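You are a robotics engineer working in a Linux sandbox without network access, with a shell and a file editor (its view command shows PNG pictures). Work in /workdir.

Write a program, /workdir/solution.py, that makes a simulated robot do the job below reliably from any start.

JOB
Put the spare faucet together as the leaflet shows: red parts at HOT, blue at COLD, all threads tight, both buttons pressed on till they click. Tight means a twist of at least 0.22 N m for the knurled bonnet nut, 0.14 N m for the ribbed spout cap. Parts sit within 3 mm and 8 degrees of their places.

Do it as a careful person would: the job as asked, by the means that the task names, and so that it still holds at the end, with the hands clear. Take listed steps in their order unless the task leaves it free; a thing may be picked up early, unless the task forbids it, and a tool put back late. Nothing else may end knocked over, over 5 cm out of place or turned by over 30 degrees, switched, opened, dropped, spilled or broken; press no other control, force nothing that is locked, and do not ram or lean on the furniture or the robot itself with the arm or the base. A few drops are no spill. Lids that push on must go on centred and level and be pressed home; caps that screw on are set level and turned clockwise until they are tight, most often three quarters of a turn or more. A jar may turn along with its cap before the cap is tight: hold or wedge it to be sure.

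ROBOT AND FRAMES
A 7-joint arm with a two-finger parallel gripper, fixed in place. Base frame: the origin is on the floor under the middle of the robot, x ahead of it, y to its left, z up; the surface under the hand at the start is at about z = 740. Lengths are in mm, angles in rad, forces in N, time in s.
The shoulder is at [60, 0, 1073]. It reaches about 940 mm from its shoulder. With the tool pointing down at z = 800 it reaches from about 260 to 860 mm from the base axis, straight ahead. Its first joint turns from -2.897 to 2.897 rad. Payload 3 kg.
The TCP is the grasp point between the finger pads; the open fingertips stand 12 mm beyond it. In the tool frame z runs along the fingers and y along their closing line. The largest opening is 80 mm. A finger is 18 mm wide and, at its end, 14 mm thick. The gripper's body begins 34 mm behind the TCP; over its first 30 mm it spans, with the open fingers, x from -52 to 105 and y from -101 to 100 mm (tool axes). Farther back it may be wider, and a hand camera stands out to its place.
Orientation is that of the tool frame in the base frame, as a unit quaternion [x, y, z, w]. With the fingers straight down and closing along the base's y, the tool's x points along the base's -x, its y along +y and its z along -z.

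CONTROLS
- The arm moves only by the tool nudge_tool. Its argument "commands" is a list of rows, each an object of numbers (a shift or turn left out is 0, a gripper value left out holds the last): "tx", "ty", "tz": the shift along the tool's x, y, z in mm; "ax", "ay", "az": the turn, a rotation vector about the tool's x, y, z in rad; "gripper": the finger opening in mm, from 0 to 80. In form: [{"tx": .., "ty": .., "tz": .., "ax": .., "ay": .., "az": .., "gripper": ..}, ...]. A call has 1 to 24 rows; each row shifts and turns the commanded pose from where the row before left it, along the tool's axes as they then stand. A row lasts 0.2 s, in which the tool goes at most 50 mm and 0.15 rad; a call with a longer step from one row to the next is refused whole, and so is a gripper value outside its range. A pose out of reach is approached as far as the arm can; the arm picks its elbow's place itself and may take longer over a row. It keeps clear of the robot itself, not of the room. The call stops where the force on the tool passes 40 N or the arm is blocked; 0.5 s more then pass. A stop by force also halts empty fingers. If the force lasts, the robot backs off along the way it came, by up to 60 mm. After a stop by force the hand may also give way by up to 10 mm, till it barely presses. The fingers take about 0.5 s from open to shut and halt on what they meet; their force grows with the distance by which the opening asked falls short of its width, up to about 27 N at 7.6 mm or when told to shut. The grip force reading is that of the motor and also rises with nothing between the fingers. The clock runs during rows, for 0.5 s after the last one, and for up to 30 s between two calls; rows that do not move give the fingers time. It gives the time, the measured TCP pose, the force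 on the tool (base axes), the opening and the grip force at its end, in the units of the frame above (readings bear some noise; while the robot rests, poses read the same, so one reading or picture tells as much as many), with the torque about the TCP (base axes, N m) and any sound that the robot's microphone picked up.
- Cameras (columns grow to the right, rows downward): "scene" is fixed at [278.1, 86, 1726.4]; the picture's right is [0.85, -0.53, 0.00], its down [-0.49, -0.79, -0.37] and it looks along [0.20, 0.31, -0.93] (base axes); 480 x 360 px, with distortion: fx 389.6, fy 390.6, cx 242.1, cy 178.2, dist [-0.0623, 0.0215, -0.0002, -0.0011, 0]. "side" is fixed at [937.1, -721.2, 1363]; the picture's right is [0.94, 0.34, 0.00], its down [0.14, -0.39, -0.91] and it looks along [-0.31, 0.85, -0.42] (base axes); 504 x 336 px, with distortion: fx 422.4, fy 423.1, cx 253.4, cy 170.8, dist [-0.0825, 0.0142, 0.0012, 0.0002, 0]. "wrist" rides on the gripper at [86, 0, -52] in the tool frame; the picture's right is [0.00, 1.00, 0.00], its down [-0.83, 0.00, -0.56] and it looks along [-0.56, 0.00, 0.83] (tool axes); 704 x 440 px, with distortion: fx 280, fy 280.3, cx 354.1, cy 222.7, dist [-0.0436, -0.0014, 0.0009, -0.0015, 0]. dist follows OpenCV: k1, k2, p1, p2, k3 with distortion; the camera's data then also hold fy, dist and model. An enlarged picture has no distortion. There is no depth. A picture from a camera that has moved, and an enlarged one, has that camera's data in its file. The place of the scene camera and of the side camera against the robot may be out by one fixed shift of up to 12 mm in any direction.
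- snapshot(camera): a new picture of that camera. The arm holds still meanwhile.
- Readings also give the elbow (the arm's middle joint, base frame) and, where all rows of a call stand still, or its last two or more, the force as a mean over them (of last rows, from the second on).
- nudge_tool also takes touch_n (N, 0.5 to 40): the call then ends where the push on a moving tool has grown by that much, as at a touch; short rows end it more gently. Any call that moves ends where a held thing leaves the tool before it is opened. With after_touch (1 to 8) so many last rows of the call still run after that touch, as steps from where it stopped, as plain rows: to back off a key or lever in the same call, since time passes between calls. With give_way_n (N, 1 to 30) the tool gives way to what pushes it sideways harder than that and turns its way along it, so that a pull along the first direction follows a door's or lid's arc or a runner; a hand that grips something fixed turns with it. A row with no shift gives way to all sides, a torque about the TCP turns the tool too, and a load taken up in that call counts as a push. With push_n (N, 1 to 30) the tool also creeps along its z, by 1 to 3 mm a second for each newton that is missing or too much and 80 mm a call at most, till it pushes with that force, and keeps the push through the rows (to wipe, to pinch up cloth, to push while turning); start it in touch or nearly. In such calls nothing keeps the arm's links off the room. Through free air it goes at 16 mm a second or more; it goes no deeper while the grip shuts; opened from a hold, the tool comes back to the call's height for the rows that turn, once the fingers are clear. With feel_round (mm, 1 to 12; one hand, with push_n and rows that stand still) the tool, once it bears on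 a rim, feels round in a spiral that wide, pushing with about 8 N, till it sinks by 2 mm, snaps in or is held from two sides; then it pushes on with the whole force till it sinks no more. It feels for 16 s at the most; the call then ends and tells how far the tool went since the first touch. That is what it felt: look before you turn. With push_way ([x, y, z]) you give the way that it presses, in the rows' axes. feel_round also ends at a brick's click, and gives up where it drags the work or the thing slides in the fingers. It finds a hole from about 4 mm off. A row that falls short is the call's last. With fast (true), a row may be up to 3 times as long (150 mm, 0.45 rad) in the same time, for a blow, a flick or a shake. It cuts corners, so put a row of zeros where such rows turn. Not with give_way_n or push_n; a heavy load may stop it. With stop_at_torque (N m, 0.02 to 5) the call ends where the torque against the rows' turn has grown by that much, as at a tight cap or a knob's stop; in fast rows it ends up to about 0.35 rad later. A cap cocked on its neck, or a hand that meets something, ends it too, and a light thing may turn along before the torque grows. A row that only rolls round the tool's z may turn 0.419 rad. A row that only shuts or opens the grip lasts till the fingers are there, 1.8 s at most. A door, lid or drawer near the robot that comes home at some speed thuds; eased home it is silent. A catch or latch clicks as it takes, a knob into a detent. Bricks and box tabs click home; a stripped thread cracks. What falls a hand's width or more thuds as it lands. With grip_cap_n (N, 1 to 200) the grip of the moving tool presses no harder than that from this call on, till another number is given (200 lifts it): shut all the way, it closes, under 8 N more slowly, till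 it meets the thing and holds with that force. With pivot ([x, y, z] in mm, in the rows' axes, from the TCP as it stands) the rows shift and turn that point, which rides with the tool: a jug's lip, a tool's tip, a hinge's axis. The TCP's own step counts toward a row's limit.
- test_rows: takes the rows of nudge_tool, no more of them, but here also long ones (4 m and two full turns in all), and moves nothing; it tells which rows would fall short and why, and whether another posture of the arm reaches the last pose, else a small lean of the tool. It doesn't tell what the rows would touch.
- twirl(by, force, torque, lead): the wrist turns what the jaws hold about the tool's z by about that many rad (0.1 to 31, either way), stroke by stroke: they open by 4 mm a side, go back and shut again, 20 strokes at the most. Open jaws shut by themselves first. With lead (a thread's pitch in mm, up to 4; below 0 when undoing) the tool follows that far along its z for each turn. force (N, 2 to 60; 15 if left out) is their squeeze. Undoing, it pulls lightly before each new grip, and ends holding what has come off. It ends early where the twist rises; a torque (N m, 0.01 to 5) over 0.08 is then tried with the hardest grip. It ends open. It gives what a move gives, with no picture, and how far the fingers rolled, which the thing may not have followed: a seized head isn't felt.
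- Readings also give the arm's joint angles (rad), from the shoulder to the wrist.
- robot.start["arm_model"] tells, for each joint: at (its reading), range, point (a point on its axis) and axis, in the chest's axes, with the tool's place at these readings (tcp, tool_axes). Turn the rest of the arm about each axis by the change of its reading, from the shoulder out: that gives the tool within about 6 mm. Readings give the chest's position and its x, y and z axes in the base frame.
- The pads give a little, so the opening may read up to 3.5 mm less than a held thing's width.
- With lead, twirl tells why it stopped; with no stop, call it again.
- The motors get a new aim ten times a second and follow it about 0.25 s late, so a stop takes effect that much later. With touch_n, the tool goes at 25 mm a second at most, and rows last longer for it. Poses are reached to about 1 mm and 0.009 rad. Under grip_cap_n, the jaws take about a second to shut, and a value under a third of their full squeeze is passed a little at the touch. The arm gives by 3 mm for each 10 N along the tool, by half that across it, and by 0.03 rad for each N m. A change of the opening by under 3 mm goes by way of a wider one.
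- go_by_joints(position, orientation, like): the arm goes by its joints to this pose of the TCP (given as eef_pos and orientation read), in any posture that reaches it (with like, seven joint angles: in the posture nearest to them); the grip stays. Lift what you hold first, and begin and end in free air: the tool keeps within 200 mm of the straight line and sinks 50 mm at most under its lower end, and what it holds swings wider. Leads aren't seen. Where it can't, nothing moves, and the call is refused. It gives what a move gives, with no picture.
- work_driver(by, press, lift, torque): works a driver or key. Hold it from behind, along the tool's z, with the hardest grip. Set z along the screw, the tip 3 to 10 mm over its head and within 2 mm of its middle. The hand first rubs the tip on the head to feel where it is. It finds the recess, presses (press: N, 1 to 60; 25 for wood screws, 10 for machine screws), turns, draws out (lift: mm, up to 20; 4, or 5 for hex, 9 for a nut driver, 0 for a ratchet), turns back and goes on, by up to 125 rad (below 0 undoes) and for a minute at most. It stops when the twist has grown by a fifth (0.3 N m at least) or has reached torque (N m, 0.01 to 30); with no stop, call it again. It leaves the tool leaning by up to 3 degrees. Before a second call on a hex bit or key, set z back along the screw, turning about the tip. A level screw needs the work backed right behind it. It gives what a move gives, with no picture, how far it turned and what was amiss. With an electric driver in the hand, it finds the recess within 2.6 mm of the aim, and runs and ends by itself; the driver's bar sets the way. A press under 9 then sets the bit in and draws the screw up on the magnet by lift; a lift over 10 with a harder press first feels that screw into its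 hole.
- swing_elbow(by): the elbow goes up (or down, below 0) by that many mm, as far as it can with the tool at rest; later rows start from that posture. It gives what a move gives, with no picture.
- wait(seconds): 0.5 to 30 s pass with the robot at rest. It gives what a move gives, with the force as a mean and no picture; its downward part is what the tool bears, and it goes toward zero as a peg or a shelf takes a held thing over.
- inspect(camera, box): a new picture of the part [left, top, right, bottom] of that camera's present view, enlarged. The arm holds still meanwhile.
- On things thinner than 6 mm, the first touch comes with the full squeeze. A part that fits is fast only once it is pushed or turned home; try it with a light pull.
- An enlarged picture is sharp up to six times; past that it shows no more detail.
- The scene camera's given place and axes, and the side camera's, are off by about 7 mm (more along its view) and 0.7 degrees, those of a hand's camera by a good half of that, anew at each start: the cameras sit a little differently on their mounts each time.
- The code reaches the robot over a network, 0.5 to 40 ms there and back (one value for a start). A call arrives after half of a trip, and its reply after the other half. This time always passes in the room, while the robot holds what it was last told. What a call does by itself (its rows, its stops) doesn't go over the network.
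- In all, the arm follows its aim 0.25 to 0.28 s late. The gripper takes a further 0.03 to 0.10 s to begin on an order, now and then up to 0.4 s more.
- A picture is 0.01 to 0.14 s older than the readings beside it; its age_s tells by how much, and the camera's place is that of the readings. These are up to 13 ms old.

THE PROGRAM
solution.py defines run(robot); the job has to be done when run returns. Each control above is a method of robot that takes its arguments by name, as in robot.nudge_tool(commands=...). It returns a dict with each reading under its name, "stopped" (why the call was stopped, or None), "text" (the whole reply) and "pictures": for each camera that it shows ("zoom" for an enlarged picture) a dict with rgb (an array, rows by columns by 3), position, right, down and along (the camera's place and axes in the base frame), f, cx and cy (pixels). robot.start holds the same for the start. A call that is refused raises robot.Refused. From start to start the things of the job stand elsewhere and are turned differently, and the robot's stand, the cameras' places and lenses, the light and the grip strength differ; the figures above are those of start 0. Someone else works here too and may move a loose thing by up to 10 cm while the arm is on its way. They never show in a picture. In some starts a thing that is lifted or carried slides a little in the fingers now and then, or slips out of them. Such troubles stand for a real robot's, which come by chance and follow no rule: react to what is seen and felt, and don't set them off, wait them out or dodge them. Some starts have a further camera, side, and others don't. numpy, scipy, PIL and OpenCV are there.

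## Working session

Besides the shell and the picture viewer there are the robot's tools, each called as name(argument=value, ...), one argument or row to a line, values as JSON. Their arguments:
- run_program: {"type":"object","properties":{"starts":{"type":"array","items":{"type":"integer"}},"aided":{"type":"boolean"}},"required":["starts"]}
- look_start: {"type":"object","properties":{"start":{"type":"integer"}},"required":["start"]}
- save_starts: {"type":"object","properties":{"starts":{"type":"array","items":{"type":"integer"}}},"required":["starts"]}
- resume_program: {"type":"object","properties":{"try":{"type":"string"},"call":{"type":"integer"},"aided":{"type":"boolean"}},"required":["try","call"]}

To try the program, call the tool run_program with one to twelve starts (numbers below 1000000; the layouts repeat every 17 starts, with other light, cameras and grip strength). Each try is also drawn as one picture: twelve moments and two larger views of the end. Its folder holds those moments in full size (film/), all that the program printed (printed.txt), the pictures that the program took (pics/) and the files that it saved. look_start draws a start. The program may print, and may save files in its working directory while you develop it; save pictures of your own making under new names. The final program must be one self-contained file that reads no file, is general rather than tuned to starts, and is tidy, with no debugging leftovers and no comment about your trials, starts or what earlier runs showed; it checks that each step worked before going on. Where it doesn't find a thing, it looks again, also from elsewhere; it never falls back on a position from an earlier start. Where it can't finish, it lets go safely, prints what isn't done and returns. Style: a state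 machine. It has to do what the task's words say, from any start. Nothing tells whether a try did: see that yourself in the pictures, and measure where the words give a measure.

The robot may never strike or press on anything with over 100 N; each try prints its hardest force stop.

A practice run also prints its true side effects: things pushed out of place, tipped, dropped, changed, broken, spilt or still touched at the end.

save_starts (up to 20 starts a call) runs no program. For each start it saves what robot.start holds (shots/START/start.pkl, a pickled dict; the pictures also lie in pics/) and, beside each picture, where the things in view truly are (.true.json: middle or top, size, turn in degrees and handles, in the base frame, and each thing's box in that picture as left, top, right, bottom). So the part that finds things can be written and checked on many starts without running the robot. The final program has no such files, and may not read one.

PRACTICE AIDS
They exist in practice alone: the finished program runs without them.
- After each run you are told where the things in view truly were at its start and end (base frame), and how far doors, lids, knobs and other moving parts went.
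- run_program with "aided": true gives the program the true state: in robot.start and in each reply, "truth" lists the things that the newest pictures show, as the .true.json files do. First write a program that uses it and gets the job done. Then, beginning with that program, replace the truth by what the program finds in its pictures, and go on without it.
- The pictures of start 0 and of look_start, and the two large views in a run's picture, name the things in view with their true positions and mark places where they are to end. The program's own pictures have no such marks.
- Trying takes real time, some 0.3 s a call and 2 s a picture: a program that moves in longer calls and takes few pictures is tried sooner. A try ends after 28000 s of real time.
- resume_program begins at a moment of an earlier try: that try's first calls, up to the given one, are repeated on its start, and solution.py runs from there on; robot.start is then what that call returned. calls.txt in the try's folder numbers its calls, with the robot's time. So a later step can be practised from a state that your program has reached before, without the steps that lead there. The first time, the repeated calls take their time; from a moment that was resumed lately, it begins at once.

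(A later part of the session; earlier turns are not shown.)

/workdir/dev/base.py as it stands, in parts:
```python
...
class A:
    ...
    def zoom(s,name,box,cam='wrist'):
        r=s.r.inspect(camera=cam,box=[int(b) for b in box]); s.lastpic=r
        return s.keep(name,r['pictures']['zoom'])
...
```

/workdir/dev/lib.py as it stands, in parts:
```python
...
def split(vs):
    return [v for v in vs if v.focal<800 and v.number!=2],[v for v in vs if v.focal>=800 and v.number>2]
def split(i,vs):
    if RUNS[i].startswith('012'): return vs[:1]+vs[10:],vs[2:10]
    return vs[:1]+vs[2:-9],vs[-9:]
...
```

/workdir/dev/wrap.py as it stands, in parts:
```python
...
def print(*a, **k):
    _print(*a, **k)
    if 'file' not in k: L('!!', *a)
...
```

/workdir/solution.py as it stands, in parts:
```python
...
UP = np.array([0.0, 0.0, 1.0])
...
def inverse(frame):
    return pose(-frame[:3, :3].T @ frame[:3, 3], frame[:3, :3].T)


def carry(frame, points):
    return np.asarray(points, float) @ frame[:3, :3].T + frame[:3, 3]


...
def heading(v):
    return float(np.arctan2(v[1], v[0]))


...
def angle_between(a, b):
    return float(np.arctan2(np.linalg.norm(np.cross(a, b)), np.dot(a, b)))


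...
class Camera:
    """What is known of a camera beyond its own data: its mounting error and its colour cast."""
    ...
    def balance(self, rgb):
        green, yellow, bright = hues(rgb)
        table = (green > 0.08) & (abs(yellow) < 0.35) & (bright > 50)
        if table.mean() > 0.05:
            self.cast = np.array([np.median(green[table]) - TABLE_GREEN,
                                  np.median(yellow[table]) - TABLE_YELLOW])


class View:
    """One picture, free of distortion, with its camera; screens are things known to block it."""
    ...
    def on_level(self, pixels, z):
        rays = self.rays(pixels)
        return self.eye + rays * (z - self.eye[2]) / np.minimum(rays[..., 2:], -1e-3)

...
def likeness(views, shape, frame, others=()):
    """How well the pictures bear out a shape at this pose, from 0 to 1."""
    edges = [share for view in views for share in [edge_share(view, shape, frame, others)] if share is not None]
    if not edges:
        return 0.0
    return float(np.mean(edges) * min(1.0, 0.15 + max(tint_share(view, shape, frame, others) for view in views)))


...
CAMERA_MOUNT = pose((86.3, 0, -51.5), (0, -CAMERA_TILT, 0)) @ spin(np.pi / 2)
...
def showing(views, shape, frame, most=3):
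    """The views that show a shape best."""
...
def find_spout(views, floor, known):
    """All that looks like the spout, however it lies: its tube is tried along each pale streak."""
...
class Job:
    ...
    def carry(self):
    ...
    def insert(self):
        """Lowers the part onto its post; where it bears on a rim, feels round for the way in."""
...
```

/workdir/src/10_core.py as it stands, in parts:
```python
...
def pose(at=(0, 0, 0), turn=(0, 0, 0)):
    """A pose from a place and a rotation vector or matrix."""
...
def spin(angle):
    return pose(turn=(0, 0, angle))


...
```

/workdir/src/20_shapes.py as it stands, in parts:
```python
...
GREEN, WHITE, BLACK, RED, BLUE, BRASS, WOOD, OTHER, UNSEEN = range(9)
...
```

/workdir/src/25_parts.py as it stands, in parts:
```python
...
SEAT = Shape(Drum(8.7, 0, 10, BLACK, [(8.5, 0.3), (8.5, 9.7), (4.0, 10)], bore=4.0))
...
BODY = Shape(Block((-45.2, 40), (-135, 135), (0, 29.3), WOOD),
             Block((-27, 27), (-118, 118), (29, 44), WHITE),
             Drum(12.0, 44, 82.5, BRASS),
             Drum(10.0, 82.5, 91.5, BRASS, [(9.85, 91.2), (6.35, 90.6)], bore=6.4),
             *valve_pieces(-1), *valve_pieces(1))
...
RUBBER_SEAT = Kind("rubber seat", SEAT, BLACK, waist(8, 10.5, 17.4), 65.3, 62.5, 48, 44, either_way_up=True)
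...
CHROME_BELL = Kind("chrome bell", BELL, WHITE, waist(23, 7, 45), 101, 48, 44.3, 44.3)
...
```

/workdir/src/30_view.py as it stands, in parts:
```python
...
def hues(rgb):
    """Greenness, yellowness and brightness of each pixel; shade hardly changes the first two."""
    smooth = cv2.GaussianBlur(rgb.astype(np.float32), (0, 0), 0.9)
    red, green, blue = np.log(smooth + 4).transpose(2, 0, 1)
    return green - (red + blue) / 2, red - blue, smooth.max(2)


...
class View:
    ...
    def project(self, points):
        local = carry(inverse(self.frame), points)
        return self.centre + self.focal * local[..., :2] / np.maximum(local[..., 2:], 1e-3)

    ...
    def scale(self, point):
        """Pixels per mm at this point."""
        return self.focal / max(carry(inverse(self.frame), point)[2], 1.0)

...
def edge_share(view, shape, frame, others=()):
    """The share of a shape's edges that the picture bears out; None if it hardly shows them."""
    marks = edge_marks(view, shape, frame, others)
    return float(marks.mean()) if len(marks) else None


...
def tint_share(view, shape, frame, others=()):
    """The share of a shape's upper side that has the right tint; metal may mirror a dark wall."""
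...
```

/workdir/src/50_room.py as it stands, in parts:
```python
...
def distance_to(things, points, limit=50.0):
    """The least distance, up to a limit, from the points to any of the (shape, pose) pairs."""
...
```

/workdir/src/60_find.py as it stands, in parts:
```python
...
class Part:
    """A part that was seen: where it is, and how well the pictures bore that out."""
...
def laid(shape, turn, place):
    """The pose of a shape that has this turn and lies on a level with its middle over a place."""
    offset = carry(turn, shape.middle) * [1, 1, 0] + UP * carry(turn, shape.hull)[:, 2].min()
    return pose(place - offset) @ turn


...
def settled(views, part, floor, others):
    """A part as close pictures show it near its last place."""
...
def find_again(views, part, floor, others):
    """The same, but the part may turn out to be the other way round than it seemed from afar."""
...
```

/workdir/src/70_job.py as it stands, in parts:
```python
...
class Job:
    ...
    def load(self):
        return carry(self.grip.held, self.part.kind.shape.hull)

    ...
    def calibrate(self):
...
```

```bash
cd /workdir && ls runs/034_start3411/pics | wc -l; ls runs/034_start3411/pics | grep png | head -70 | tr '\n' ' '; python3 - <<'E'
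import glob,cv2,numpy as np
fs=sorted(glob.glob('/workdir/runs/034_start3411/pics/*.png'))[24:56]
ims=[]
for f in fs:
    im=cv2.resize(cv2.imread(f),(240,150),interpolation=cv2.INTER_AREA); cv2.putText(im,f.split('/')[-1][:8],(3,12),0,0.4,(0,0,255)); ims.append(im)
while len(ims)%6: ims.append(0*ims[0])
cv2.imwrite('/workdir/view/a.png',np.vstack([np.hstack(ims[i:i+6]) for i in range(0,len(ims),6)]))
E
```

```text
482
000_scene.png 000_side.png 000_wrist.png 002_scene.png 003_wrist.png 007_wrist.png 008_zoom.png 011_zoom.png 013_zoom.png 015_zoom.png 018_zoom.png 020_zoom.png 022_zoom.png 025_zoom.png 028_zoom.png 032_zoom.png 035_zoom.png 038_zoom.png 040_zoom.png 043_zoom.png 044_zoom.png 046_zoom.png 047_zoom.png 051_zoom.png 052_zoom.png 054_zoom.png 055_zoom.png 058_zoom.png 060_zoom.png 063_zoom.png 065_zoom.png 068_zoom.png 070_zoom.png 073_zoom.png 075_zoom.png 078_zoom.png 082_zoom.png 085_zoom.png 088_zoom.png 090_zoom.png 093_zoom.png 097_zoom.png 102_zoom.png 107_zoom.png 112_zoom.png 117_zoom.png 128_zoom.png 130_zoom.png 133_zoom.png 136_zoom.png 138_zoom.png 141_zoom.png 142_wrist.png 145_zoom.png 151_zoom.png 155_zoom.png 165_zoom.png 167_zoom.png 169_zoom.png 172_zoom.png 174_zoom.png 176_zoom.png 179_zoom.png 187_zoom.png 191_zoom.png 200_zoom.png 202_zoom.png 205_zoom.png 209_zoom.png 214_zoom.png 
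```

View /workdir/view/a.png

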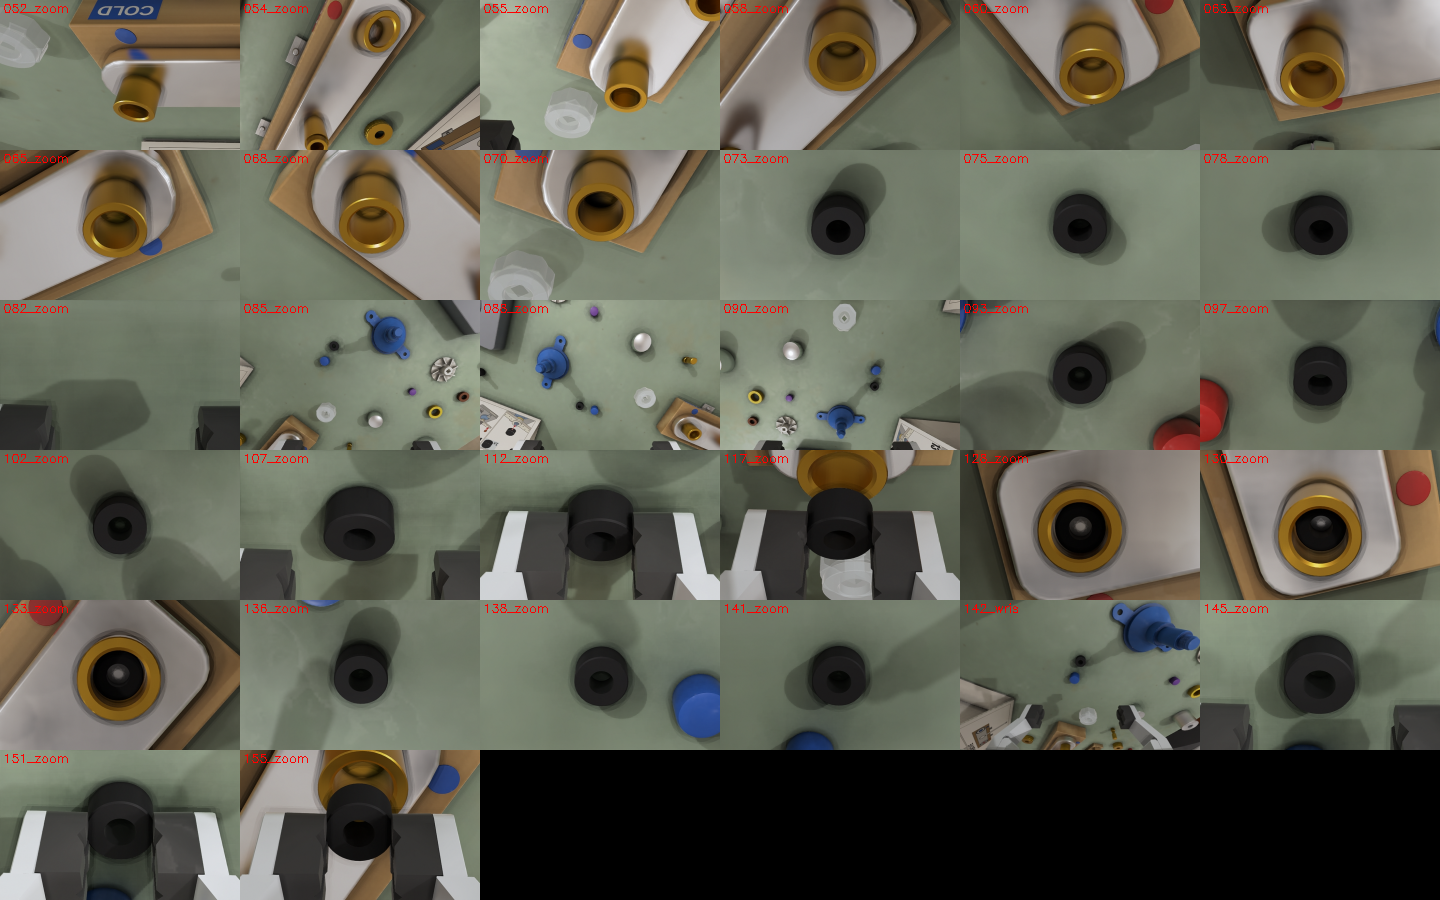

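```bash
cd /workdir && rm -rf runs/*/pics; md5sum solution.py
```

```text
39446f84772d542e9c8018ef752fe6b2  solution.py
```

run_program(
  starts=[3412,3413,3414,3415,3416,51726],
)

```text
start 3412: the program ran to its end; ended at 2684 s after 1499 calls; force stops 0; side effects: none; picture: runs/035_start3412/film.png
truly, at the start (base frame, mm): rubber seat middle [494.0, 453.0, 745.0], turned -9.0 degrees; red cartridge middle [689.0, 114.0, 763.0], turned -163.0 degrees; chrome bell middle [530.0, 251.0, 757.0], turned 144.0 degrees; acrylic knob middle [328.0, 397.0, 751.0], turned 158.0 degrees; rubber seat middle [329.0, 197.0, 748.0], turned -12.0 degrees; blue cartridge middle [427.0, 401.0, 763.0], turned 76.0 degrees; chrome bell middle [515.0, 34.0, 757.0], turned 167.0 degrees; acrylic knob middle [439.0, 113.0, 751.0], turned -29.0 degrees; brass diverter middle [504.0, 486.0, 755.0], turned -73.0 degrees; nylon ring middle [350.0, 495.0, 744.0], turned -164.0 degrees; swing spout middle [391.0, 205.0, 761.0], turned 114.0 degrees; knurled bonnet nut middle [610.0, 457.0, 747.0], turned 87.0 degrees; red button middle [537.0, 446.0, 747.0], turned -49.0 degrees; knurled bonnet nut middle [663.0, -63.0, 747.0], turned -28.0 degrees; blue button middle [579.0, -90.0, 747.0], turned 138.0 degrees; ribbed spout cap middle [492.0, 385.0, 751.0], turned 136.0 degrees
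truly, at the end (base frame, mm): rubber seat middle [610.0, 357.0, 789.0], turned -24.0 degrees; red cartridge middle [610.0, 357.0, 817.0], turned 179.0 degrees; chrome bell middle [609.0, 357.0, 801.0], turned 145.0 degrees; acrylic knob middle [610.0, 154.0, 829.0], turned 90.0 degrees; blue cartridge middle [610.0, 154.0, 817.0], turned 1.0 degrees; chrome bell middle [611.0, 153.0, 801.0], turned 138.0 degrees; acrylic knob middle [610.0, 357.0, 829.0], turned 0.0 degrees; brass diverter middle [610.0, 255.0, 823.0], turned -102.0 degrees; nylon ring middle [610.0, 255.0, 789.0], turned 166.0 degrees; swing spout middle [536.0, 256.0, 824.0], turned -90.0 degrees; knurled bonnet nut middle [610.0, 153.0, 806.0], turned 45.0 degrees; red button middle [610.0, 357.0, 841.0], turned -64.0 degrees; knurled bonnet nut middle [610.0, 357.0, 806.0], turned 26.0 degrees; blue button middle [610.0, 154.0, 842.0], turned 169.0 degrees; ribbed spout cap middle [610.0, 255.0, 836.0], turned 121.0 degrees; wooden spout rest middle [410.0, 254.0, 760.0], turned 0.0 degrees
PARK: a move fell short (stopped in row 11: the held thing left the tool; the commanded pose is now the measured one)
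CARRY: a move fell short (stopped in row 10: the held thing left the tool; the commanded pose is now the measured one)
GRASP: a move fell short (stopped in row 4: the held thing left the tool; the commanded pose is now the measured one)
The faucet is put together.

start 3413: the program ran to its end; ended at 1045 s after 698 calls; force stops 0; side effects: none; picture: runs/035_start3413/film.png
truly, at the start (base frame, mm): rubber seat middle [297.0, -332.0, 745.0], turned 113.0 degrees; red cartridge middle [-25.0, -463.0, 763.0], turned -53.0 degrees; chrome bell middle [432.0, -384.0, 757.0], turned 49.0 degrees; acrylic knob middle [557.0, -372.0, 751.0], turned -56.0 degrees; rubber seat middle [4.0, -806.0, 745.0], turned -134.0 degrees; blue cartridge middle [497.0, -582.0, 763.0], turned 154.0 degrees; chrome bell middle [49.0, -633.0, 757.0], turned 151.0 degrees; acrylic knob middle [-59.0, -584.0, 751.0], turned 178.0 degrees; brass diverter middle [79.0, -472.0, 755.0], turned 104.0 degrees; nylon ring middle [435.0, -529.0, 744.0], turned 110.0 degrees; swing spout middle [-6.0, -349.0, 761.0], turned -128.0 degrees; knurled bonnet nut middle [133.0, -483.0, 747.0], turned 137.0 degrees; red button middle [439.0, -683.0, 747.0], turned 133.0 degrees; knurled bonnet nut middle [176.0, -346.0, 747.0], turned -150.0 degrees; blue button middle [-5.0, -535.0, 747.0], turned 152.0 degrees; ribbed spout cap middle [509.0, -469.0, 751.0], turned -41.0 degrees
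truly, at the end (base frame, mm): rubber seat middle [153.0, -610.0, 789.0], turned 60.0 degrees; red cartridge middle [357.0, -610.0, 817.0], turned 0.0 degrees; chrome bell middle [153.0, -610.0, 801.0], turned 19.0 degrees; acrylic knob middle [153.0, -610.0, 829.0], turned -89.0 degrees; rubber seat middle [356.0, -610.0, 789.0], turned -104.0 degrees; blue cartridge middle [153.0, -610.0, 817.0], turned 92.0 degrees; chrome bell middle [356.0, -610.0, 801.0], turned -180.0 degrees; acrylic knob middle [357.0, -610.0, 829.0], turned 179.0 degrees; brass diverter middle [255.0, -610.0, 823.0], turned 119.0 degrees; nylon ring middle [255.0, -610.0, 789.0], turned 80.0 degrees; swing spout middle [255.0, -536.0, 824.0], turned -180.0 degrees; knurled bonnet nut middle [357.0, -610.0, 806.0], turned 140.0 degrees; red button middle [357.0, -610.0, 842.0], turned 133.0 degrees; knurled bonnet nut middle [153.0, -610.0, 806.0], turned -173.0 degrees; blue button middle [153.0, -610.0, 841.0], turned 166.0 degrees; ribbed spout cap middle [255.0, -610.0, 836.0], turned -70.0 degrees
The faucet is put together.

start 3414: the program ran to its end; ended at 1036 s after 694 calls; force stops 1, the hardest at 40 N; side effects: none; picture: runs/035_start3414/film.png
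truly, at the start (base frame, mm): rubber seat middle [183.0, 756.0, 745.0], turned 178.0 degrees; red cartridge middle [556.0, 396.0, 763.0], turned 17.0 degrees; chrome bell middle [333.0, 723.0, 757.0], turned -131.0 degrees; acrylic knob middle [281.0, 488.0, 751.0], turned 48.0 degrees; rubber seat middle [166.0, 551.0, 745.0], turned 32.0 degrees; blue cartridge middle [265.0, 553.0, 763.0], turned 105.0 degrees; chrome bell middle [269.0, 350.0, 757.0], turned -116.0 degrees; acrylic knob middle [374.0, 306.0, 751.0], turned 117.0 degrees; brass diverter middle [-55.0, 605.0, 755.0], turned -107.0 degrees; nylon ring middle [147.0, 374.0, 744.0], turned -41.0 degrees; swing spout middle [40.0, 520.0, 761.0], turned -132.0 degrees; knurled bonnet nut middle [5.0, 696.0, 747.0], turned -78.0 degrees; red button middle [113.0, 703.0, 747.0], turned 121.0 degrees; knurled bonnet nut middle [322.0, 230.0, 747.0], turned -46.0 degrees; blue button middle [385.0, 442.0, 747.0], turned 2.0 degrees; ribbed spout cap middle [429.0, 613.0, 751.0], turned 145.0 degrees
truly, at the end (base frame, mm): red cartridge middle [250.0, 684.0, 817.0], turned 46.0 degrees; chrome bell middle [394.0, 539.0, 801.0], turned -145.0 degrees; acrylic knob middle [250.0, 684.0, 829.0], turned 46.0 degrees; rubber seat middle [250.0, 683.0, 789.0], turned 30.0 degrees; blue cartridge middle [394.0, 540.0, 817.0], turned 138.0 degrees; chrome bell middle [250.0, 683.0, 801.0], turned -101.0 degrees; acrylic knob middle [394.0, 540.0, 829.0], turned 137.0 degrees; brass diverter middle [322.0, 612.0, 823.0], turned -136.0 degrees; nylon ring middle [322.0, 611.0, 789.0], turned -56.0 degrees; swing spout middle [269.0, 560.0, 824.0], turned -46.0 degrees; knurled bonnet nut middle [250.0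, 683.0, 806.0], turned -118.0 degrees; red button middle [250.0, 684.0, 841.0], turned 106.0 degrees; knurled bonnet nut middle [394.0, 540.0, 806.0], turned -44.0 degrees; blue button middle [394.0, 540.0, 841.0], turned 2.0 degrees; ribbed spout cap middle [322.0, 612.0, 836.0], turned 147.0 degrees; wooden spout rest middle [181.0, 470.0, 760.0], turned 45.0 degrees
GRASP: the blue cartridge has slipped out of the fingers
The faucet is put together.

start 3415: the program ran to its end; ended at 1067 s after 718 calls; force stops 0; side effects: none; picture: runs/035_start3415/film.png
truly, at the start (base frame, mm): rubber seat middle [604.0, 425.0, 745.0], turned -109.0 degrees; red cartridge middle [603.0, 60.0, 763.0], turned -122.0 degrees; chrome bell middle [781.0, 355.0, 757.0], turned 72.0 degrees; acrylic knob middle [530.0, 333.0, 751.0], turned 178.0 degrees; rubber seat middle [451.0, 163.0, 745.0], turned 123.0 degrees; blue cartridge middle [639.0, 363.0, 763.0], turned -49.0 degrees; chrome bell middle [790.0, -154.0, 757.0], turned 11.0 degrees; acrylic knob middle [688.0, -35.0, 751.0], turned 70.0 degrees; brass diverter middle [560.0, 19.0, 755.0], turned 151.0 degrees; nylon ring middle [444.0, -157.0, 744.0], turned 135.0 degrees; swing spout middle [490.0, 230.0, 771.0], turned -99.0 degrees; knurled bonnet nut middle [582.0, 147.0, 747.0], turned 129.0 degrees; red button middle [813.0, 424.0, 747.0], turned 46.0 degrees; knurled bonnet nut middle [579.0, -90.0, 747.0], turned -69.0 degrees; blue button middle [461.0, -12.0, 747.0], turned 90.0 degrees; ribbed spout cap middle [795.0, 102.0, 751.0], turned -165.0 degrees
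truly, at the end (base frame, mm): red cartridge middle [710.0, 257.0, 817.0], turned -90.0 degrees; chrome bell middle [710.0, 257.0, 801.0], turned 58.0 degrees; acrylic knob middle [710.0, 53.0, 829.0], turned 180.0 degrees; rubber seat middle [710.0, 257.0, 789.0], turned 121.0 degrees; blue cartridge middle [710.0, 53.0, 817.0], turned -90.0 degrees; chrome bell middle [711.0, 54.0, 801.0], turned 25.0 degrees; acrylic knob middle [710.0, 257.0, 829.0], turned 89.0 degrees; brass diverter middle [710.0, 155.0, 823.0], turned 166.0 degrees; nylon ring middle [710.0, 155.0, 789.0], turned 164.0 degrees; swing spout middle [636.0, 155.0, 824.0], turned -90.0 degrees; knurled bonnet nut middle [710.0, 257.0, 806.0], turned 118.0 degrees; red button middle [710.0, 257.0, 841.0], turned 31.0 degrees; knurled bonnet nut middle [710.0, 53.0, 806.0], turned -64.0 degrees; blue button middle [710.0, 53.0, 841.0], turned 90.0 degrees; ribbed spout cap middle [710.0, 155.0, 836.0], turned -163.0 degrees; wooden spout rest middle [510.0, 154.0, 760.0], turned 0.0 degrees
The faucet is put together.

start 3416: the program ran to its end; ended at 1147 s after 754 calls; force stops 1, the hardest at 40 N; side effects: none; picture: runs/035_start3416/film.png
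truly, at the start (base frame, mm): rubber seat middle [430.0, 595.0, 745.0], turned -138.0 degrees; red cartridge middle [513.0, -26.0, 763.0], turned 59.0 degrees; chrome bell middle [638.0, 556.0, 757.0], turned 71.0 degrees; acrylic knob middle [637.0, 241.0, 751.0], turned -169.0 degrees; rubber seat middle [282.0, 459.0, 745.0], turned 19.0 degrees; blue cartridge middle [451.0, 474.0, 763.0], turned -104.0 degrees; chrome bell middle [383.0, 162.0, 757.0], turned -91.0 degrees; acrylic knob middle [501.0, 38.0, 751.0], turned -86.0 degrees; brass diverter middle [432.0, 399.0, 755.0], turned -109.0 degrees; nylon ring middle [649.0, 400.0, 744.0], turned 136.0 degrees; swing spout middle [539.0, 516.0, 773.0], turned -9.0 degrees; knurled bonnet nut middle [362.0, 527.0, 747.0], turned -63.0 degrees; red button middle [295.0, 505.0, 747.0], turned -68.0 degrees; knurled bonnet nut middle [454.0, 291.0, 747.0], turned 15.0 degrees; blue button middle [579.0, 99.0, 747.0], turned -96.0 degrees; ribbed spout cap middle [250.0, 234.0, 751.0], turned -29.0 degrees
truly, at the end (base frame, mm): rubber seat middle [560.0, 204.0, 789.0], turned -166.0 degrees; red cartridge middle [560.0, 407.0, 817.0], turned 91.0 degrees; chrome bell middle [559.0, 203.0, 801.0], turned 56.0 degrees; acrylic knob middle [560.0, 407.0, 829.0], turned -180.0 degrees; rubber seat middle [560.0, 407.0, 789.0], turned -12.0 degrees; blue cartridge middle [560.0, 204.0, 817.0], turned -90.0 degrees; chrome bell middle [559.0, 407.0, 801.0], turned -75.0 degrees; acrylic knob middle [560.0, 204.0, 829.0], turned -1.0 degrees; brass diverter middle [560.0, 305.0, 823.0], turned -126.0 degrees; nylon ring middle [560.0, 305.0, 789.0], turned 135.0 degrees; swing spout middle [486.0, 305.0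, 824.0], turned -90.0 degrees; knurled bonnet nut middle [560.0, 204.0, 806.0], turned -107.0 degrees; red button middle [560.0, 407.0, 841.0], turned -99.0 degrees; knurled bonnet nut middle [560.0, 407.0, 806.0], turned 3.0 degrees; blue button middle [560.0, 204.0, 841.0], turned -81.0 degrees; ribbed spout cap middle [560.0, 305.0, 836.0], turned -43.0 degrees
GRASP: the acrylic knob has slipped out of the fingers
The faucet is put together.

start 51726: the program ran to its end; ended at 1366 s after 846 calls; force stops 3, the hardest at 40 N; side effects: none; picture: runs/035_start51726/film.png
truly, at the start (base frame, mm): rubber seat middle [494.0, 453.0, 745.0], turned -9.0 degrees; red cartridge middle [689.0, 115.0, 763.0], turned -163.0 degrees; chrome bell middle [530.0, 251.0, 757.0], turned 144.0 degrees; acrylic knob middle [327.0, 397.0, 751.0], turned 158.0 degrees; rubber seat middle [329.0, 197.0, 748.0], turned -12.0 degrees; blue cartridge middle [427.0, 402.0, 763.0], turned 76.0 degrees; chrome bell middle [515.0, 34.0, 757.0], turned 167.0 degrees; acrylic knob middle [439.0, 113.0, 751.0], turned -29.0 degrees; brass diverter middle [504.0, 486.0, 755.0], turned -73.0 degrees; nylon ring middle [350.0, 495.0, 744.0], turned -164.0 degrees; swing spout middle [391.0, 205.0, 761.0], turned 114.0 degrees; knurled bonnet nut middle [610.0, 457.0, 747.0], turned 87.0 degrees; red button middle [536.0, 446.0, 747.0], turned -49.0 degrees; knurled bonnet nut middle [663.0, -63.0, 747.0], turned -28.0 degrees; blue button middle [579.0, -90.0, 747.0], turned 138.0 degrees; ribbed spout cap middle [492.0, 385.0, 751.0], turned 136.0 degrees
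truly, at the end (base frame, mm): rubber seat middle [610.0, 357.0, 789.0], turned -31.0 degrees; red cartridge middle [610.0, 357.0, 817.0], turned -173.0 degrees; chrome bell middle [610.0, 153.0, 801.0], turned 131.0 degrees; acrylic knob middle [610.0, 153.0, 829.0], turned 90.0 degrees; blue cartridge middle [610.0, 154.0, 817.0], turned 0.0 degrees; chrome bell middle [610.0, 357.0, 801.0], turned -163.0 degrees; acrylic knob middle [610.0, 357.0, 829.0], turned 6.0 degrees; brass diverter middle [610.0, 255.0, 823.0], turned -103.0 degrees; nylon ring middle [610.0, 255.0, 789.0], turned 166.0 degrees; swing spout middle [536.0, 256.0, 824.0], turned -91.0 degrees; knurled bonnet nut middle [610.0, 154.0, 806.0], turned 47.0 degrees; red button middle [610.0, 357.0, 841.0], turned -64.0 degrees; knurled bonnet nut middle [610.0, 357.0, 806.0], turned 7.0 degrees; blue button middle [610.0, 154.0, 841.0], turned 168.0 degrees; ribbed spout cap middle [610.0, 255.0, 836.0], turned 122.0 degrees; wooden spout rest middle [410.0, 254.0, 760.0], turned 0.0 degrees
APPROACH: a move fell short (stopped in row 4: the force on the tool passed its limit at 40 N (the readings are from after the stop); the commanded pose is now the measured one)
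APPROACH: a move fell short (stopped in row 4: the force on the tool passed its limit at 40 N (the readings are from after the stop); the commanded pose is now the measured one)
The faucet is put together.
```

```bash
cd /workdir && cat > dev/sheet.py <<'E'
import glob,cv2,numpy as np,sys
run,lo,hi=sys.argv[1],int(sys.argv[2]),int(sys.argv[3]); cols=int(sys.argv[4]) if len(sys.argv)>4 else 6; w=int(sys.argv[5]) if len(sys.argv)>5 else 240
fs=[f for f in glob.glob(f'/workdir/runs/{run}/pics/*.png') if lo<=int(f.split('/')[-1].split('_')[0])<=hi]
fs.sort(key=lambda f:int(f.split('/')[-1].split('_')[0])); ims=[]
for f in fs:
    im=cv2.resize(cv2.imread(f),(w,w*5//8),interpolation=cv2.INTER_AREA); cv2.putText(im,f.split('/')[-1].split('_')[0],(3,12),0,0.4,(0,0,255)); ims.append(im)
while len(ims)%cols: ims.append(0*ims[0])
cv2.imwrite('/workdir/view/a.png',np.vstack([np.hstack(ims[i:i+cols]) for i in range(0,len(ims),cols)]))
E
grep -n wait runs/035_start51726/calls.txt runs/035_start3412/calls.txt; python3 - <<'E'
import glob,json,cv2,numpy as np
posts={'3412':(610,153.4),'3414':(393.7,539.7),'3415':(710,53.4),'51726':(610,153.4)}
rows=[]
for s,p in posts.items():
    hits=[]
    for f in sorted(glob.glob(f'/workdir/runs/035_start{s}/pics/*zoom.json'),key=lambda f:int(f.split('/')[-1].split('_')[0])):
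        d=json.load(open(f)); e=np.array(d['position']); v=np.array([*p,789])-e
        if abs(np.linalg.norm(v)-185)<12 and np.hypot(*v[:2])<55: hits.append(f)
    print(s,[h.split('/')[-1] for h in hits])
    ims=[cv2.resize(cv2.imread(h.replace('.json','.png')),(240,150),interpolation=cv2.INTER_AREA) for h in hits[-3:]]
    cv2.putText(ims[0],s,(3,12),0,0.4,(0,0,255))
    while len(ims)<3: ims.append(0*ims[0])
    rows.append(np.hstack(ims))
cv2.imwrite('/workdir/view/b.png',np.vstack([np.hstack(rows[:2]),np.hstack(rows[2:])]))
E
```

```text
runs/035_start51726/calls.txt:258:258 467.5 s wait
runs/035_start51726/calls.txt:269:269 485.5 s wait
runs/035_start3412/calls.txt:211:211 371.1 s wait
runs/035_start3412/calls.txt:949:949 1806.3 s wait
runs/035_start3412/calls.txt:1393:1393 2523.9 s wait
3412 ['846_zoom.json', '939_zoom.json', '941_zoom.json', '943_zoom.json']
3414 ['139_zoom.json', '141_zoom.json', '144_zoom.json']
3415 ['041_zoom.json', '042_zoom.json', '137_zoom.json', '140_zoom.json', '143_zoom.json']
51726 ['046_zoom.json', '047_zoom.json', '333_zoom.json', '335_zoom.json', '337_zoom.json', '709_zoom.json']
```

View /workdir/view/b.png

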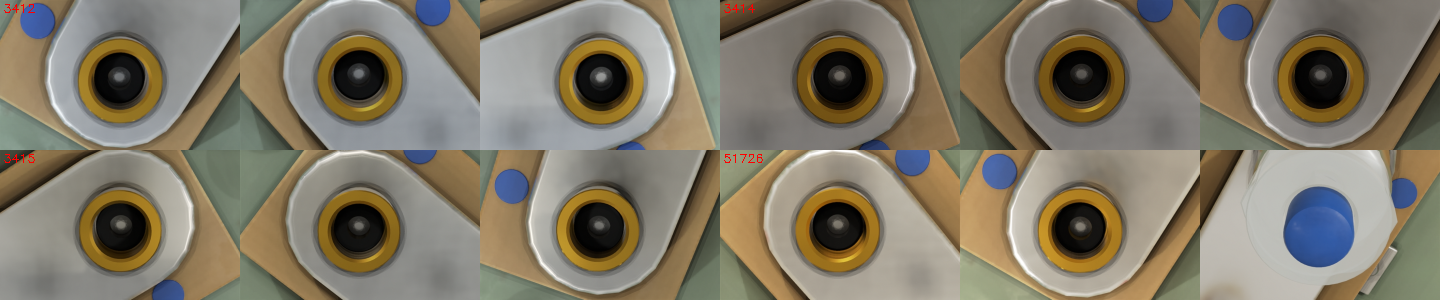

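```bash
cd /workdir && python3 dev/sheet.py 035_start51726 120 300 8 180; sed -n 250,272p runs/035_start51726/calls.txt | tr '\n' ';'
```

```text
250 456.2 s nudge_tool;251 456.2 s inspect;252 460.0 s nudge_tool;253 460.0 s inspect;254 463.8 s nudge_tool;255 463.8 s inspect;256 465.3 s nudge_tool;257 466.5 s nudge_tool;258 467.5 s wait;259 468.3 s nudge_tool;260 472.8 s nudge_tool;261 474.0 s nudge_tool;262 474.0 s inspect;263 477.8 s nudge_tool;264 477.8 s inspect;265 481.8 s nudge_tool;266 481.8 s inspect;267 483.3 s nudge_tool;268 484.5 s nudge_tool;269 485.5 s wait;270 486.5 s nudge_tool;271 491.0 s nudge_tool;272 492.2 s nudge_tool;
```

View /workdir/view/a.png

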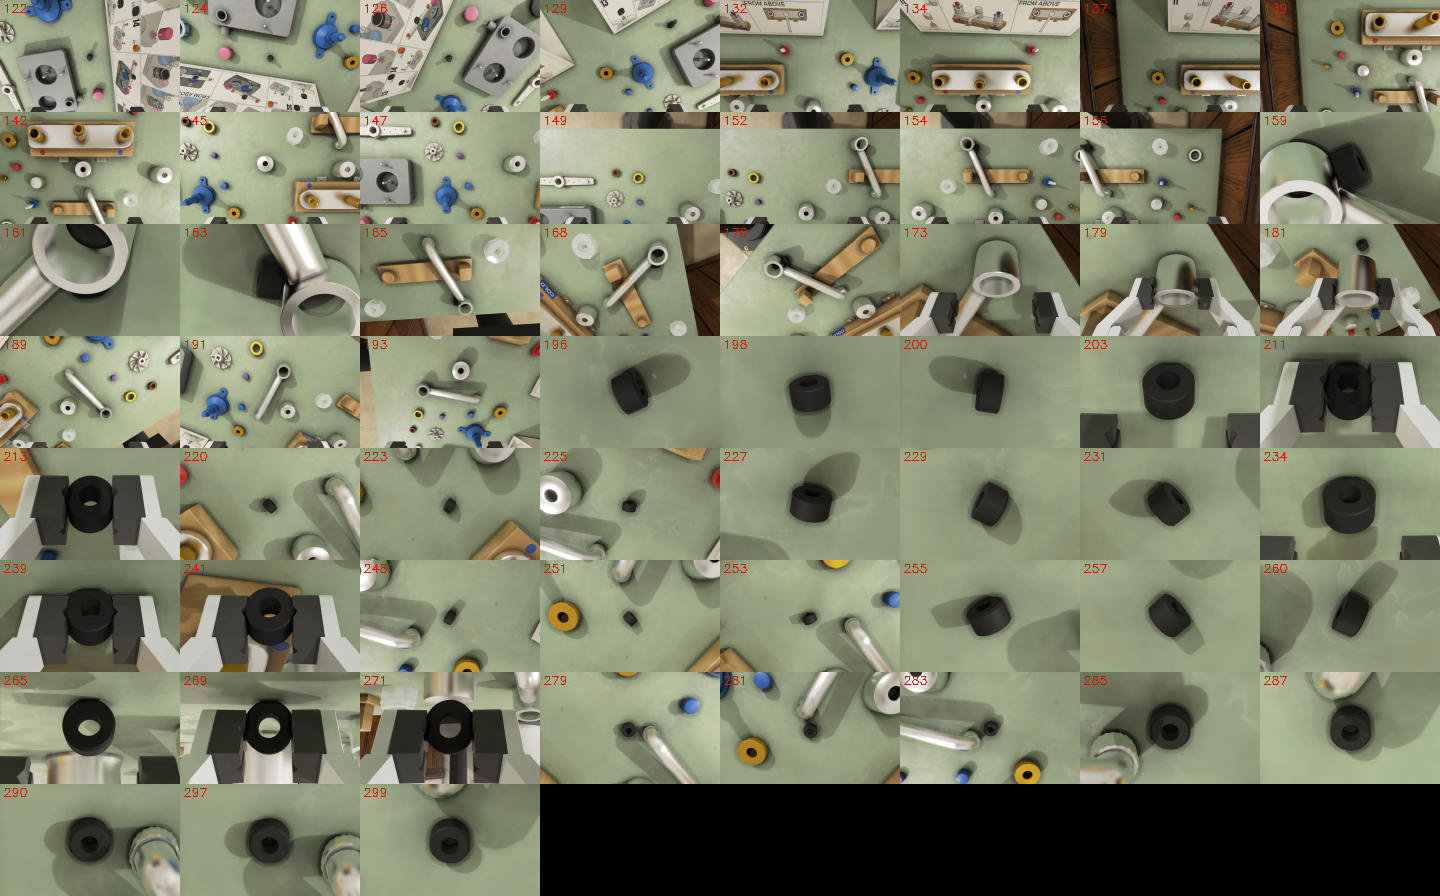

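```bash
cd /workdir && cat > dev/off.py <<'E'
import sys,json,glob; sys.path.insert(0,'/workdir')
from solution import *
np.set_printoptions(precision=1,suppress=True,linewidth=200)
CAM=Camera()
def V(run,n):
    f=glob.glob(f'/workdir/runs/{run}/pics/{n:03d}_*.json')[0]; d=json.load(open(f)); d['rgb']=cv2.imread(f.replace('.json','.png'))[...,::-1].copy()
    v=View(d,CAM); v.tool=v.told@inverse(CAMERA_MOUNT); return v
def F(fr): return f"{fr[:3,3]} yaw{np.degrees(heading(fr[:3,0])):.0f} tilt{np.degrees(angle_between(fr[:3,2],UP)):.0f}"
E
python3 - <<'E'
exec(open('/workdir/dev/off.py').read())
run='035_start51726'; CAM.balance(V(run,145).rgb)
for ns in ((189,191,193),(220,223,225),(248,251,253),(279,281,283)):
    vs=[V(run,n) for n in ns]
    ps=sorted(find_spout(vs,740,[]),key=lambda p:-p.score)[:2]
    print(ns,'target',vs[0].on_level(vs[0].extent/2,740),[(F(p.frame),round(p.score,2)) for p in ps])
    if ns[0]==189: sp=ps[0]
    print('   showing',len(showing(vs,*sp.thing)),'likeness',round(likeness(vs,*sp.thing),2),'outlet',carry(sp.frame,(151.8,0,31)))
E
python3 dev/sheet.py 035_start51726 297 345 8 180
```

```text
(189, 191, 193) target [501.7 -33.5 740. ] [('[419.3 -39.4 747.7] yaw1 tilt12', 0.55), ('[419.2 -39.4 748.1] yaw1 tilt13', 0.55)]
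   showing 3 likeness 0.55 outlet [574.2 -36.8 745.6]
(220, 223, 225) target [598.9  48.9 740. ] []
   showing 0 likeness 0.28 outlet [574.2 -36.8 745.6]
(248, 251, 253) target [616.4   1.2 740. ] []
   showing 2 likeness 0.28 outlet [574.2 -36.8 745.6]
(279, 281, 283) target [599.6 -11.  740. ] []
   showing 2 likeness 0.31 outlet [574.2 -36.8 745.6]
```

View /workdir/view/a.png

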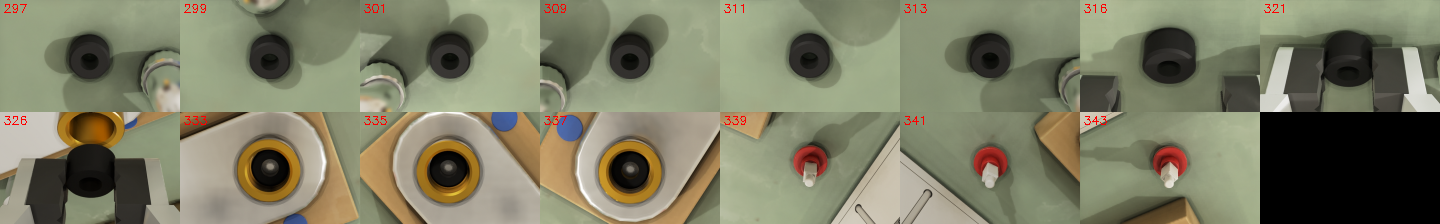

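```bash
cd /workdir && python3 - <<'E'
exec(open('/workdir/dev/off.py').read())
run='035_start3412'
ns=sorted(int(f.split('/')[-1].split('_')[0]) for f in glob.glob(f'runs/{run}/pics/*zoom.json'))
last=None; out=[]
for n in ns:
    if not 150<n<945: continue
    d=json.load(open(glob.glob(f'runs/{run}/pics/{n:03d}_zoom.json')[0])); d['rgb']=np.zeros((d.get('height',440),d.get('width',704),3),np.uint8)
    im=cv2.imread(f'runs/{run}/pics/{n:03d}_zoom.png'); d['rgb']=im
    v=View(d,CAM); t=v.on_level(v.extent/2,745); r=v.extent[1]/2/v.scale(t)
    key=(t[:2],r)
    if last is None or np.linalg.norm(key[0]-last[0])>12 or abs(np.log(r/last[1]))>0.25: out.append(f"{n}:({t[0]:.0f},{t[1]:.0f})r{r:.0f}")
    last=key
print(' '.join(out))
E
```

```text
151:(322,163)r161 155:(328,195)r26 161:(396,206)r124 171:(339,196)r53 178:(391,266)r109 188:(502,-43)r166 190:(493,-34)r166 193:(505,-29)r166 195:(333,199)r26 210:(348,315)r48 218:(601,41)r72 226:(604,46)r26 233:(598,47)r20 241:(580,131)r42 247:(612,47)r160 249:(601,41)r160 254:(525,2)r26 263:(531,11)r160 272:(526,1)r25 281:(531,10)r160 284:(521,4)r160 290:(554,240)r27 298:(560,249)r160 305:(535,14)r26 314:(540,22)r160 324:(425,-31)r27 333:(435,-25)r159 336:(424,-30)r160 343:(418,-35)r27 352:(427,-30)r160 361:(856,305)r92 367:(856,197)r92 373:(343,193)r93 382:(857,413)r92 389:(857,88)r92 394:(835,38)r92 398:(854,516)r91 400:(857,-23)r92 405:(498,-108)r93 414:(914,23)r91 420:(618,-149)r93 426:(686,-284)r26 434:(695,-280)r160 436:(683,-281)r160 438:(688,-292)r160 440:(415,-123)r93 448:(450,237)r93 458:(414,180)r93 467:(409,328)r93 476:(611,146)r93 483:(607,364)r93 490:(753,-232)r166 492:(756,-68)r166 494:(755,94)r167 496:(755,255)r166 498:(755,419)r166 500:(575,418)r167 502:(575,256)r166 504:(576,93)r166 508:(566,-59)r167 511:(566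,-220)r166 513:(386,-221)r166 515:(386,-58)r166 517:(386,103)r166 519:(386,265)r166 521:(385,428)r167 523:(828,-197)r32 527:(792,-202)r30 530:(798,-207)r160 534:(804,-198)r160 536:(693,-291)r25 542:(689,-298)r160 544:(684,-287)r160 548:(566,254)r27 557:(565,247)r160 559:(553,250)r160 563:(540,13)r26 571:(539,6)r160 577:(540,20)r160 581:(561,257)r26 590:(564,249)r160 592:(552,251)r160 594:(558,261)r160 596:(827,38)r93 601:(494,-116)r93 611:(617,-148)r93 620:(415,-126)r93 629:(527,-15)r26 638:(525,-21)r160 642:(527,-9)r160 645:(565,243)r27 654:(564,233)r160 660:(553,21)r31 662:(553,45)r31 665:(531,39)r31 668:(547,27)r160 677:(561,261)r26 686:(563,253)r160 688:(551,257)r160 692:(488,-184)r93 698:(839,-152)r93 704:(408,-180)r93 714:(435,-43)r93 720:(568,-30)r93 728:(414,180)r93 737:(408,329)r93 747:(611,146)r93 753:(607,365)r93 760:(833,-311)r167 762:(833,-165)r166 764:(836,-19)r166 766:(835,128)r167 768:(835,273)r166 770:(835,418)r167 772:(688,418)r167 774:(688,273)r167 776:(689,128)r167 778:(689,-18)r166 781:(686,-166)r167 783:(686,-311)r166 786:(533,-300)r167 788:(533,-153)r167 790:(533,-8)r167 792:(532,137)r167 794:(532,283)r167 797:(532,429)r167 799:(385,428)r167 801:(385,282)r167 803:(386,137)r167 805:(386,-8)r166 807:(386,-154)r167 809:(387,-300)r167 811:(527,1)r25 819:(520,31)r47 833:(424,78)r89 841:(621,41)r92 848:(832,84)r92 852:(493,-116)r93 858:(536,2)r26 867:(534,5)r20 875:(597,49)r38 882:(523,89)r72 891:(518,82)r26 905:(640,111)r47 912:(443,48)r72 918:(445,40)r25 925:(448,43)r19 932:(693,81)r45 939:(615,152)r33
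```

```bash
cd /workdir && python3 - <<'E'
import cv2,numpy as np
ims=[]
for n in (247,249,251,254,256,258,290,324,629,811,813,815):
    import glob
    f=glob.glob(f'runs/035_start3412/pics/{n}_*.png') or glob.glob(f'runs/035_start3412/pics/{n+1}_*.png')
    im=cv2.resize(cv2.imread(f[0]),(352,220),interpolation=cv2.INTER_AREA); cv2.putText(im,f[0].split('/')[-1][:3],(3,12),0,0.4,(0,0,255)); ims.append(im)
cv2.imwrite('view/a.png',np.vstack([np.hstack(ims[i:i+3]) for i in range(0,12,3)]))
E
```

```text
Traceback (most recent call last):
  File "<stdin>", line 6, in <module>
IndexError: list index out of range
```

View /workdir/view/a.png

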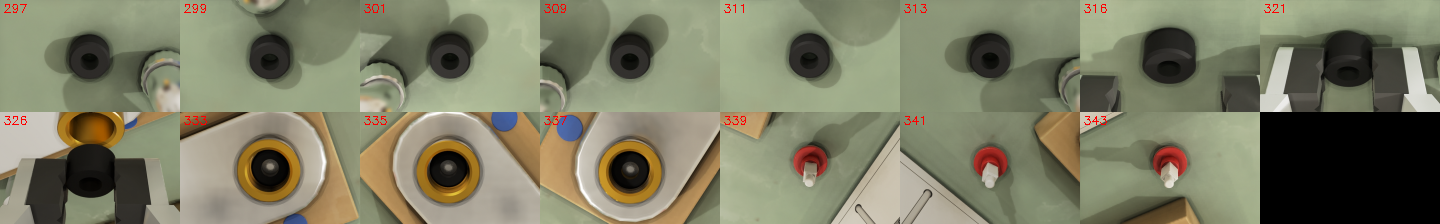

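```bash
cd /workdir && python3 - <<'E'
import cv2,numpy as np,glob
ims=[]
fs=sorted(glob.glob('runs/035_start3412/pics/*.png'),key=lambda f:int(f.split('/')[-1].split('_')[0])); ns=[int(f.split('/')[-1].split('_')[0]) for f in fs]
for n,k in ((247,3),(254,3),(290,1),(324,1),(629,1),(811,3)):
  for f in fs[ns.index(n):ns.index(n)+k]:
    im=cv2.resize(cv2.imread(f),(352,220),interpolation=cv2.INTER_AREA); cv2.putText(im,f.split('/')[-1][:3],(3,12),0,0.4,(0,0,255)); ims.append(im)
cv2.imwrite('view/a.png',np.vstack([np.hstack(ims[i:i+3]) for i in range(0,12,3)]))
E
```

```text
(no output)
```

View /workdir/view/a.png

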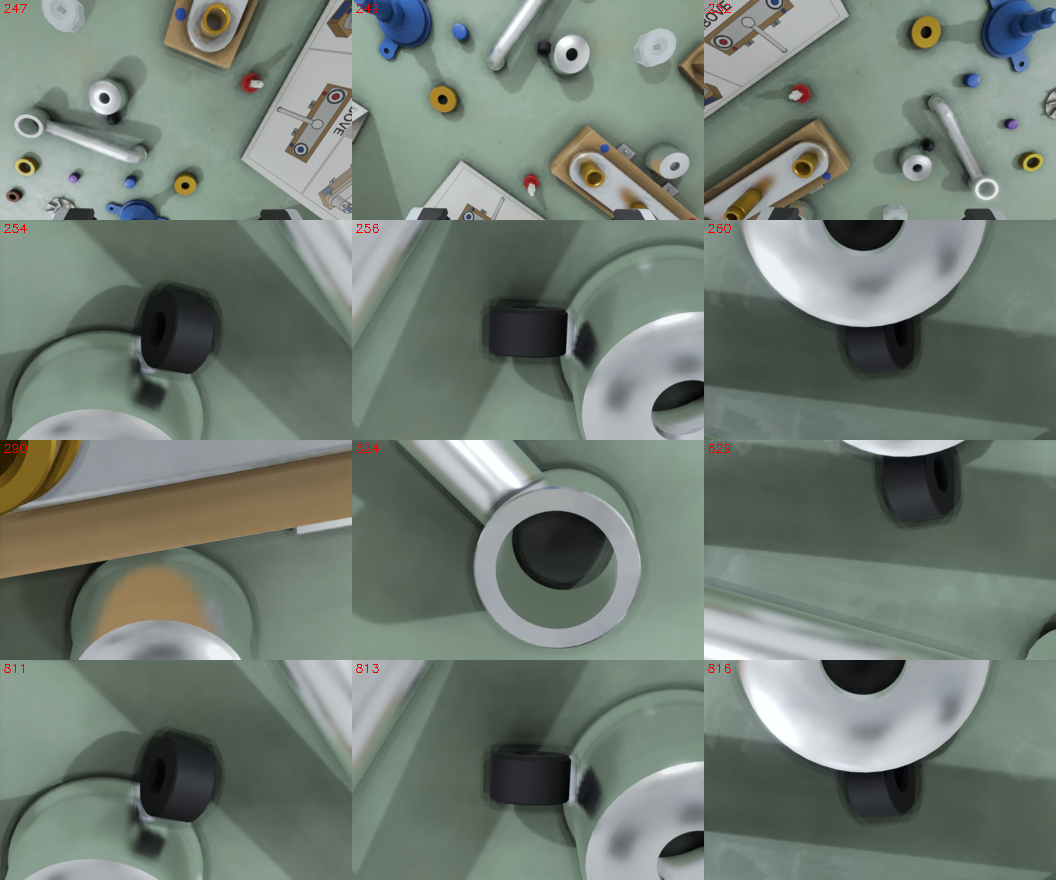

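```bash
cd /workdir && cat >> dev/off.py <<'E'
def numbers(run): return sorted(int(f.split('/')[-1].split('_')[0]) for f in glob.glob(f'/workdir/runs/{run}/pics/*zoom.json'))
def calib(run,body):
    w=sorted(glob.glob(f'/workdir/runs/{run}/pics/0*wrist.png'))[2]; CAM.balance(cv2.imread(w)[...,::-1].copy())
    vs=[]
    for n in numbers(run):
        if n>80: break
        v=V(run,n); t=v.on_level(v.extent/2,795)
        if v.extent[1]/2/v.scale(t)<75 and distance_to([(BODY,body)],t[None])<40: vs.append(v)
    body=calibrate(vs,body,1); print(len(vs),'views',F(body),CAM.error[:3,3]); return body
E
python3 - <<'E'
exec(open('/workdir/dev/off.py').read())
run='035_start3412'; body=calib(run,pose((610,255,740))); fl=body[2,3]
wide=[V(run,n) for n in (247,249,252)]; vs=[V(run,n) for n in (254,256,260)]
bell=settled(wide,Part(CHROME_BELL,pose((515,34,fl))),fl,[]); print('bell',F(bell.frame),bell.score)
best=[]
for yaw in np.arange(12)*np.pi/12:
    p=Part(RUBBER_SEAT,laid(SEAT,spin(yaw)@pose(turn=(0,np.pi/2,0)),np.array([526,1,fl])))
    q=find_again(vs,p,fl,[bell.thing]); best.append(q)
for q in sorted(best,key=lambda p:-p.score)[:3]:
    print(F(q.frame),round(q.score,2),[(round(edge_share(v,*q.thing,[bell.thing]) or 0,2),round(tint_share(v,*q.thing,[bell.thing]),2)) for v in vs+wide])
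for v in vs+wide:
    g,y,b=hues(v.rgb); px=v.project(q.middle+8*UP).astype(int); print(b[px[1],px[0]], g[px[1],px[0]]-CAM.cast[0], y[px[1],px[0]]-CAM.cast[1], np.percentile(b[v.tints==GREEN],[10,50,75,90]))
E
```

```text
14 views [610.5 255.1 739.8] yaw-0 tilt0 [-2.7 -0.   2.7]
bell [515.4  33.7 739.8] yaw0 tilt0 0.7048882967469501
[531.2  -2.4 748.1] yaw-58 tilt93 0.39 [(0.48, 0.89), (0.19, 0.62), (0.5, 0.8), (0.29, 0.89), (0.23, 0.98), (0.39, 0.93)]
[520.3  -0.4 749. ] yaw-143 tilt90 0.38 [(0.37, 0.62), (0.37, 1.0), (0.42, 0.56), (0.24, 0.71), (0.33, 0.84), (0.26, 0.62)]
[529.   -3.3 747.6] yaw-76 tilt92 0.38 [(0.41, 0.82), (0.25, 0.73), (0.51, 0.78), (0.31, 0.89), (0.33, 0.93), (0.37, 0.91)]
59.538235 -0.017142303 -0.053724986 [ 86.  113.3 144.5 153.9]
48.746574 0.0014932081 -0.054706316 [ 86.  119.5 137.7 145.8]
52.864994 -0.015488394 -0.078510985 [ 73.9  92.5 123.5 131.3]
62.40634 -0.012664802 -0.06407331 [109.5 155.6 162.4 166.5]
62.934162 -0.026728638 -0.07751106 [114.3 157.2 167.3 172.4]
55.01878 -0.011731155 -0.063347325 [100.9 147.5 156.5 165.1]
```

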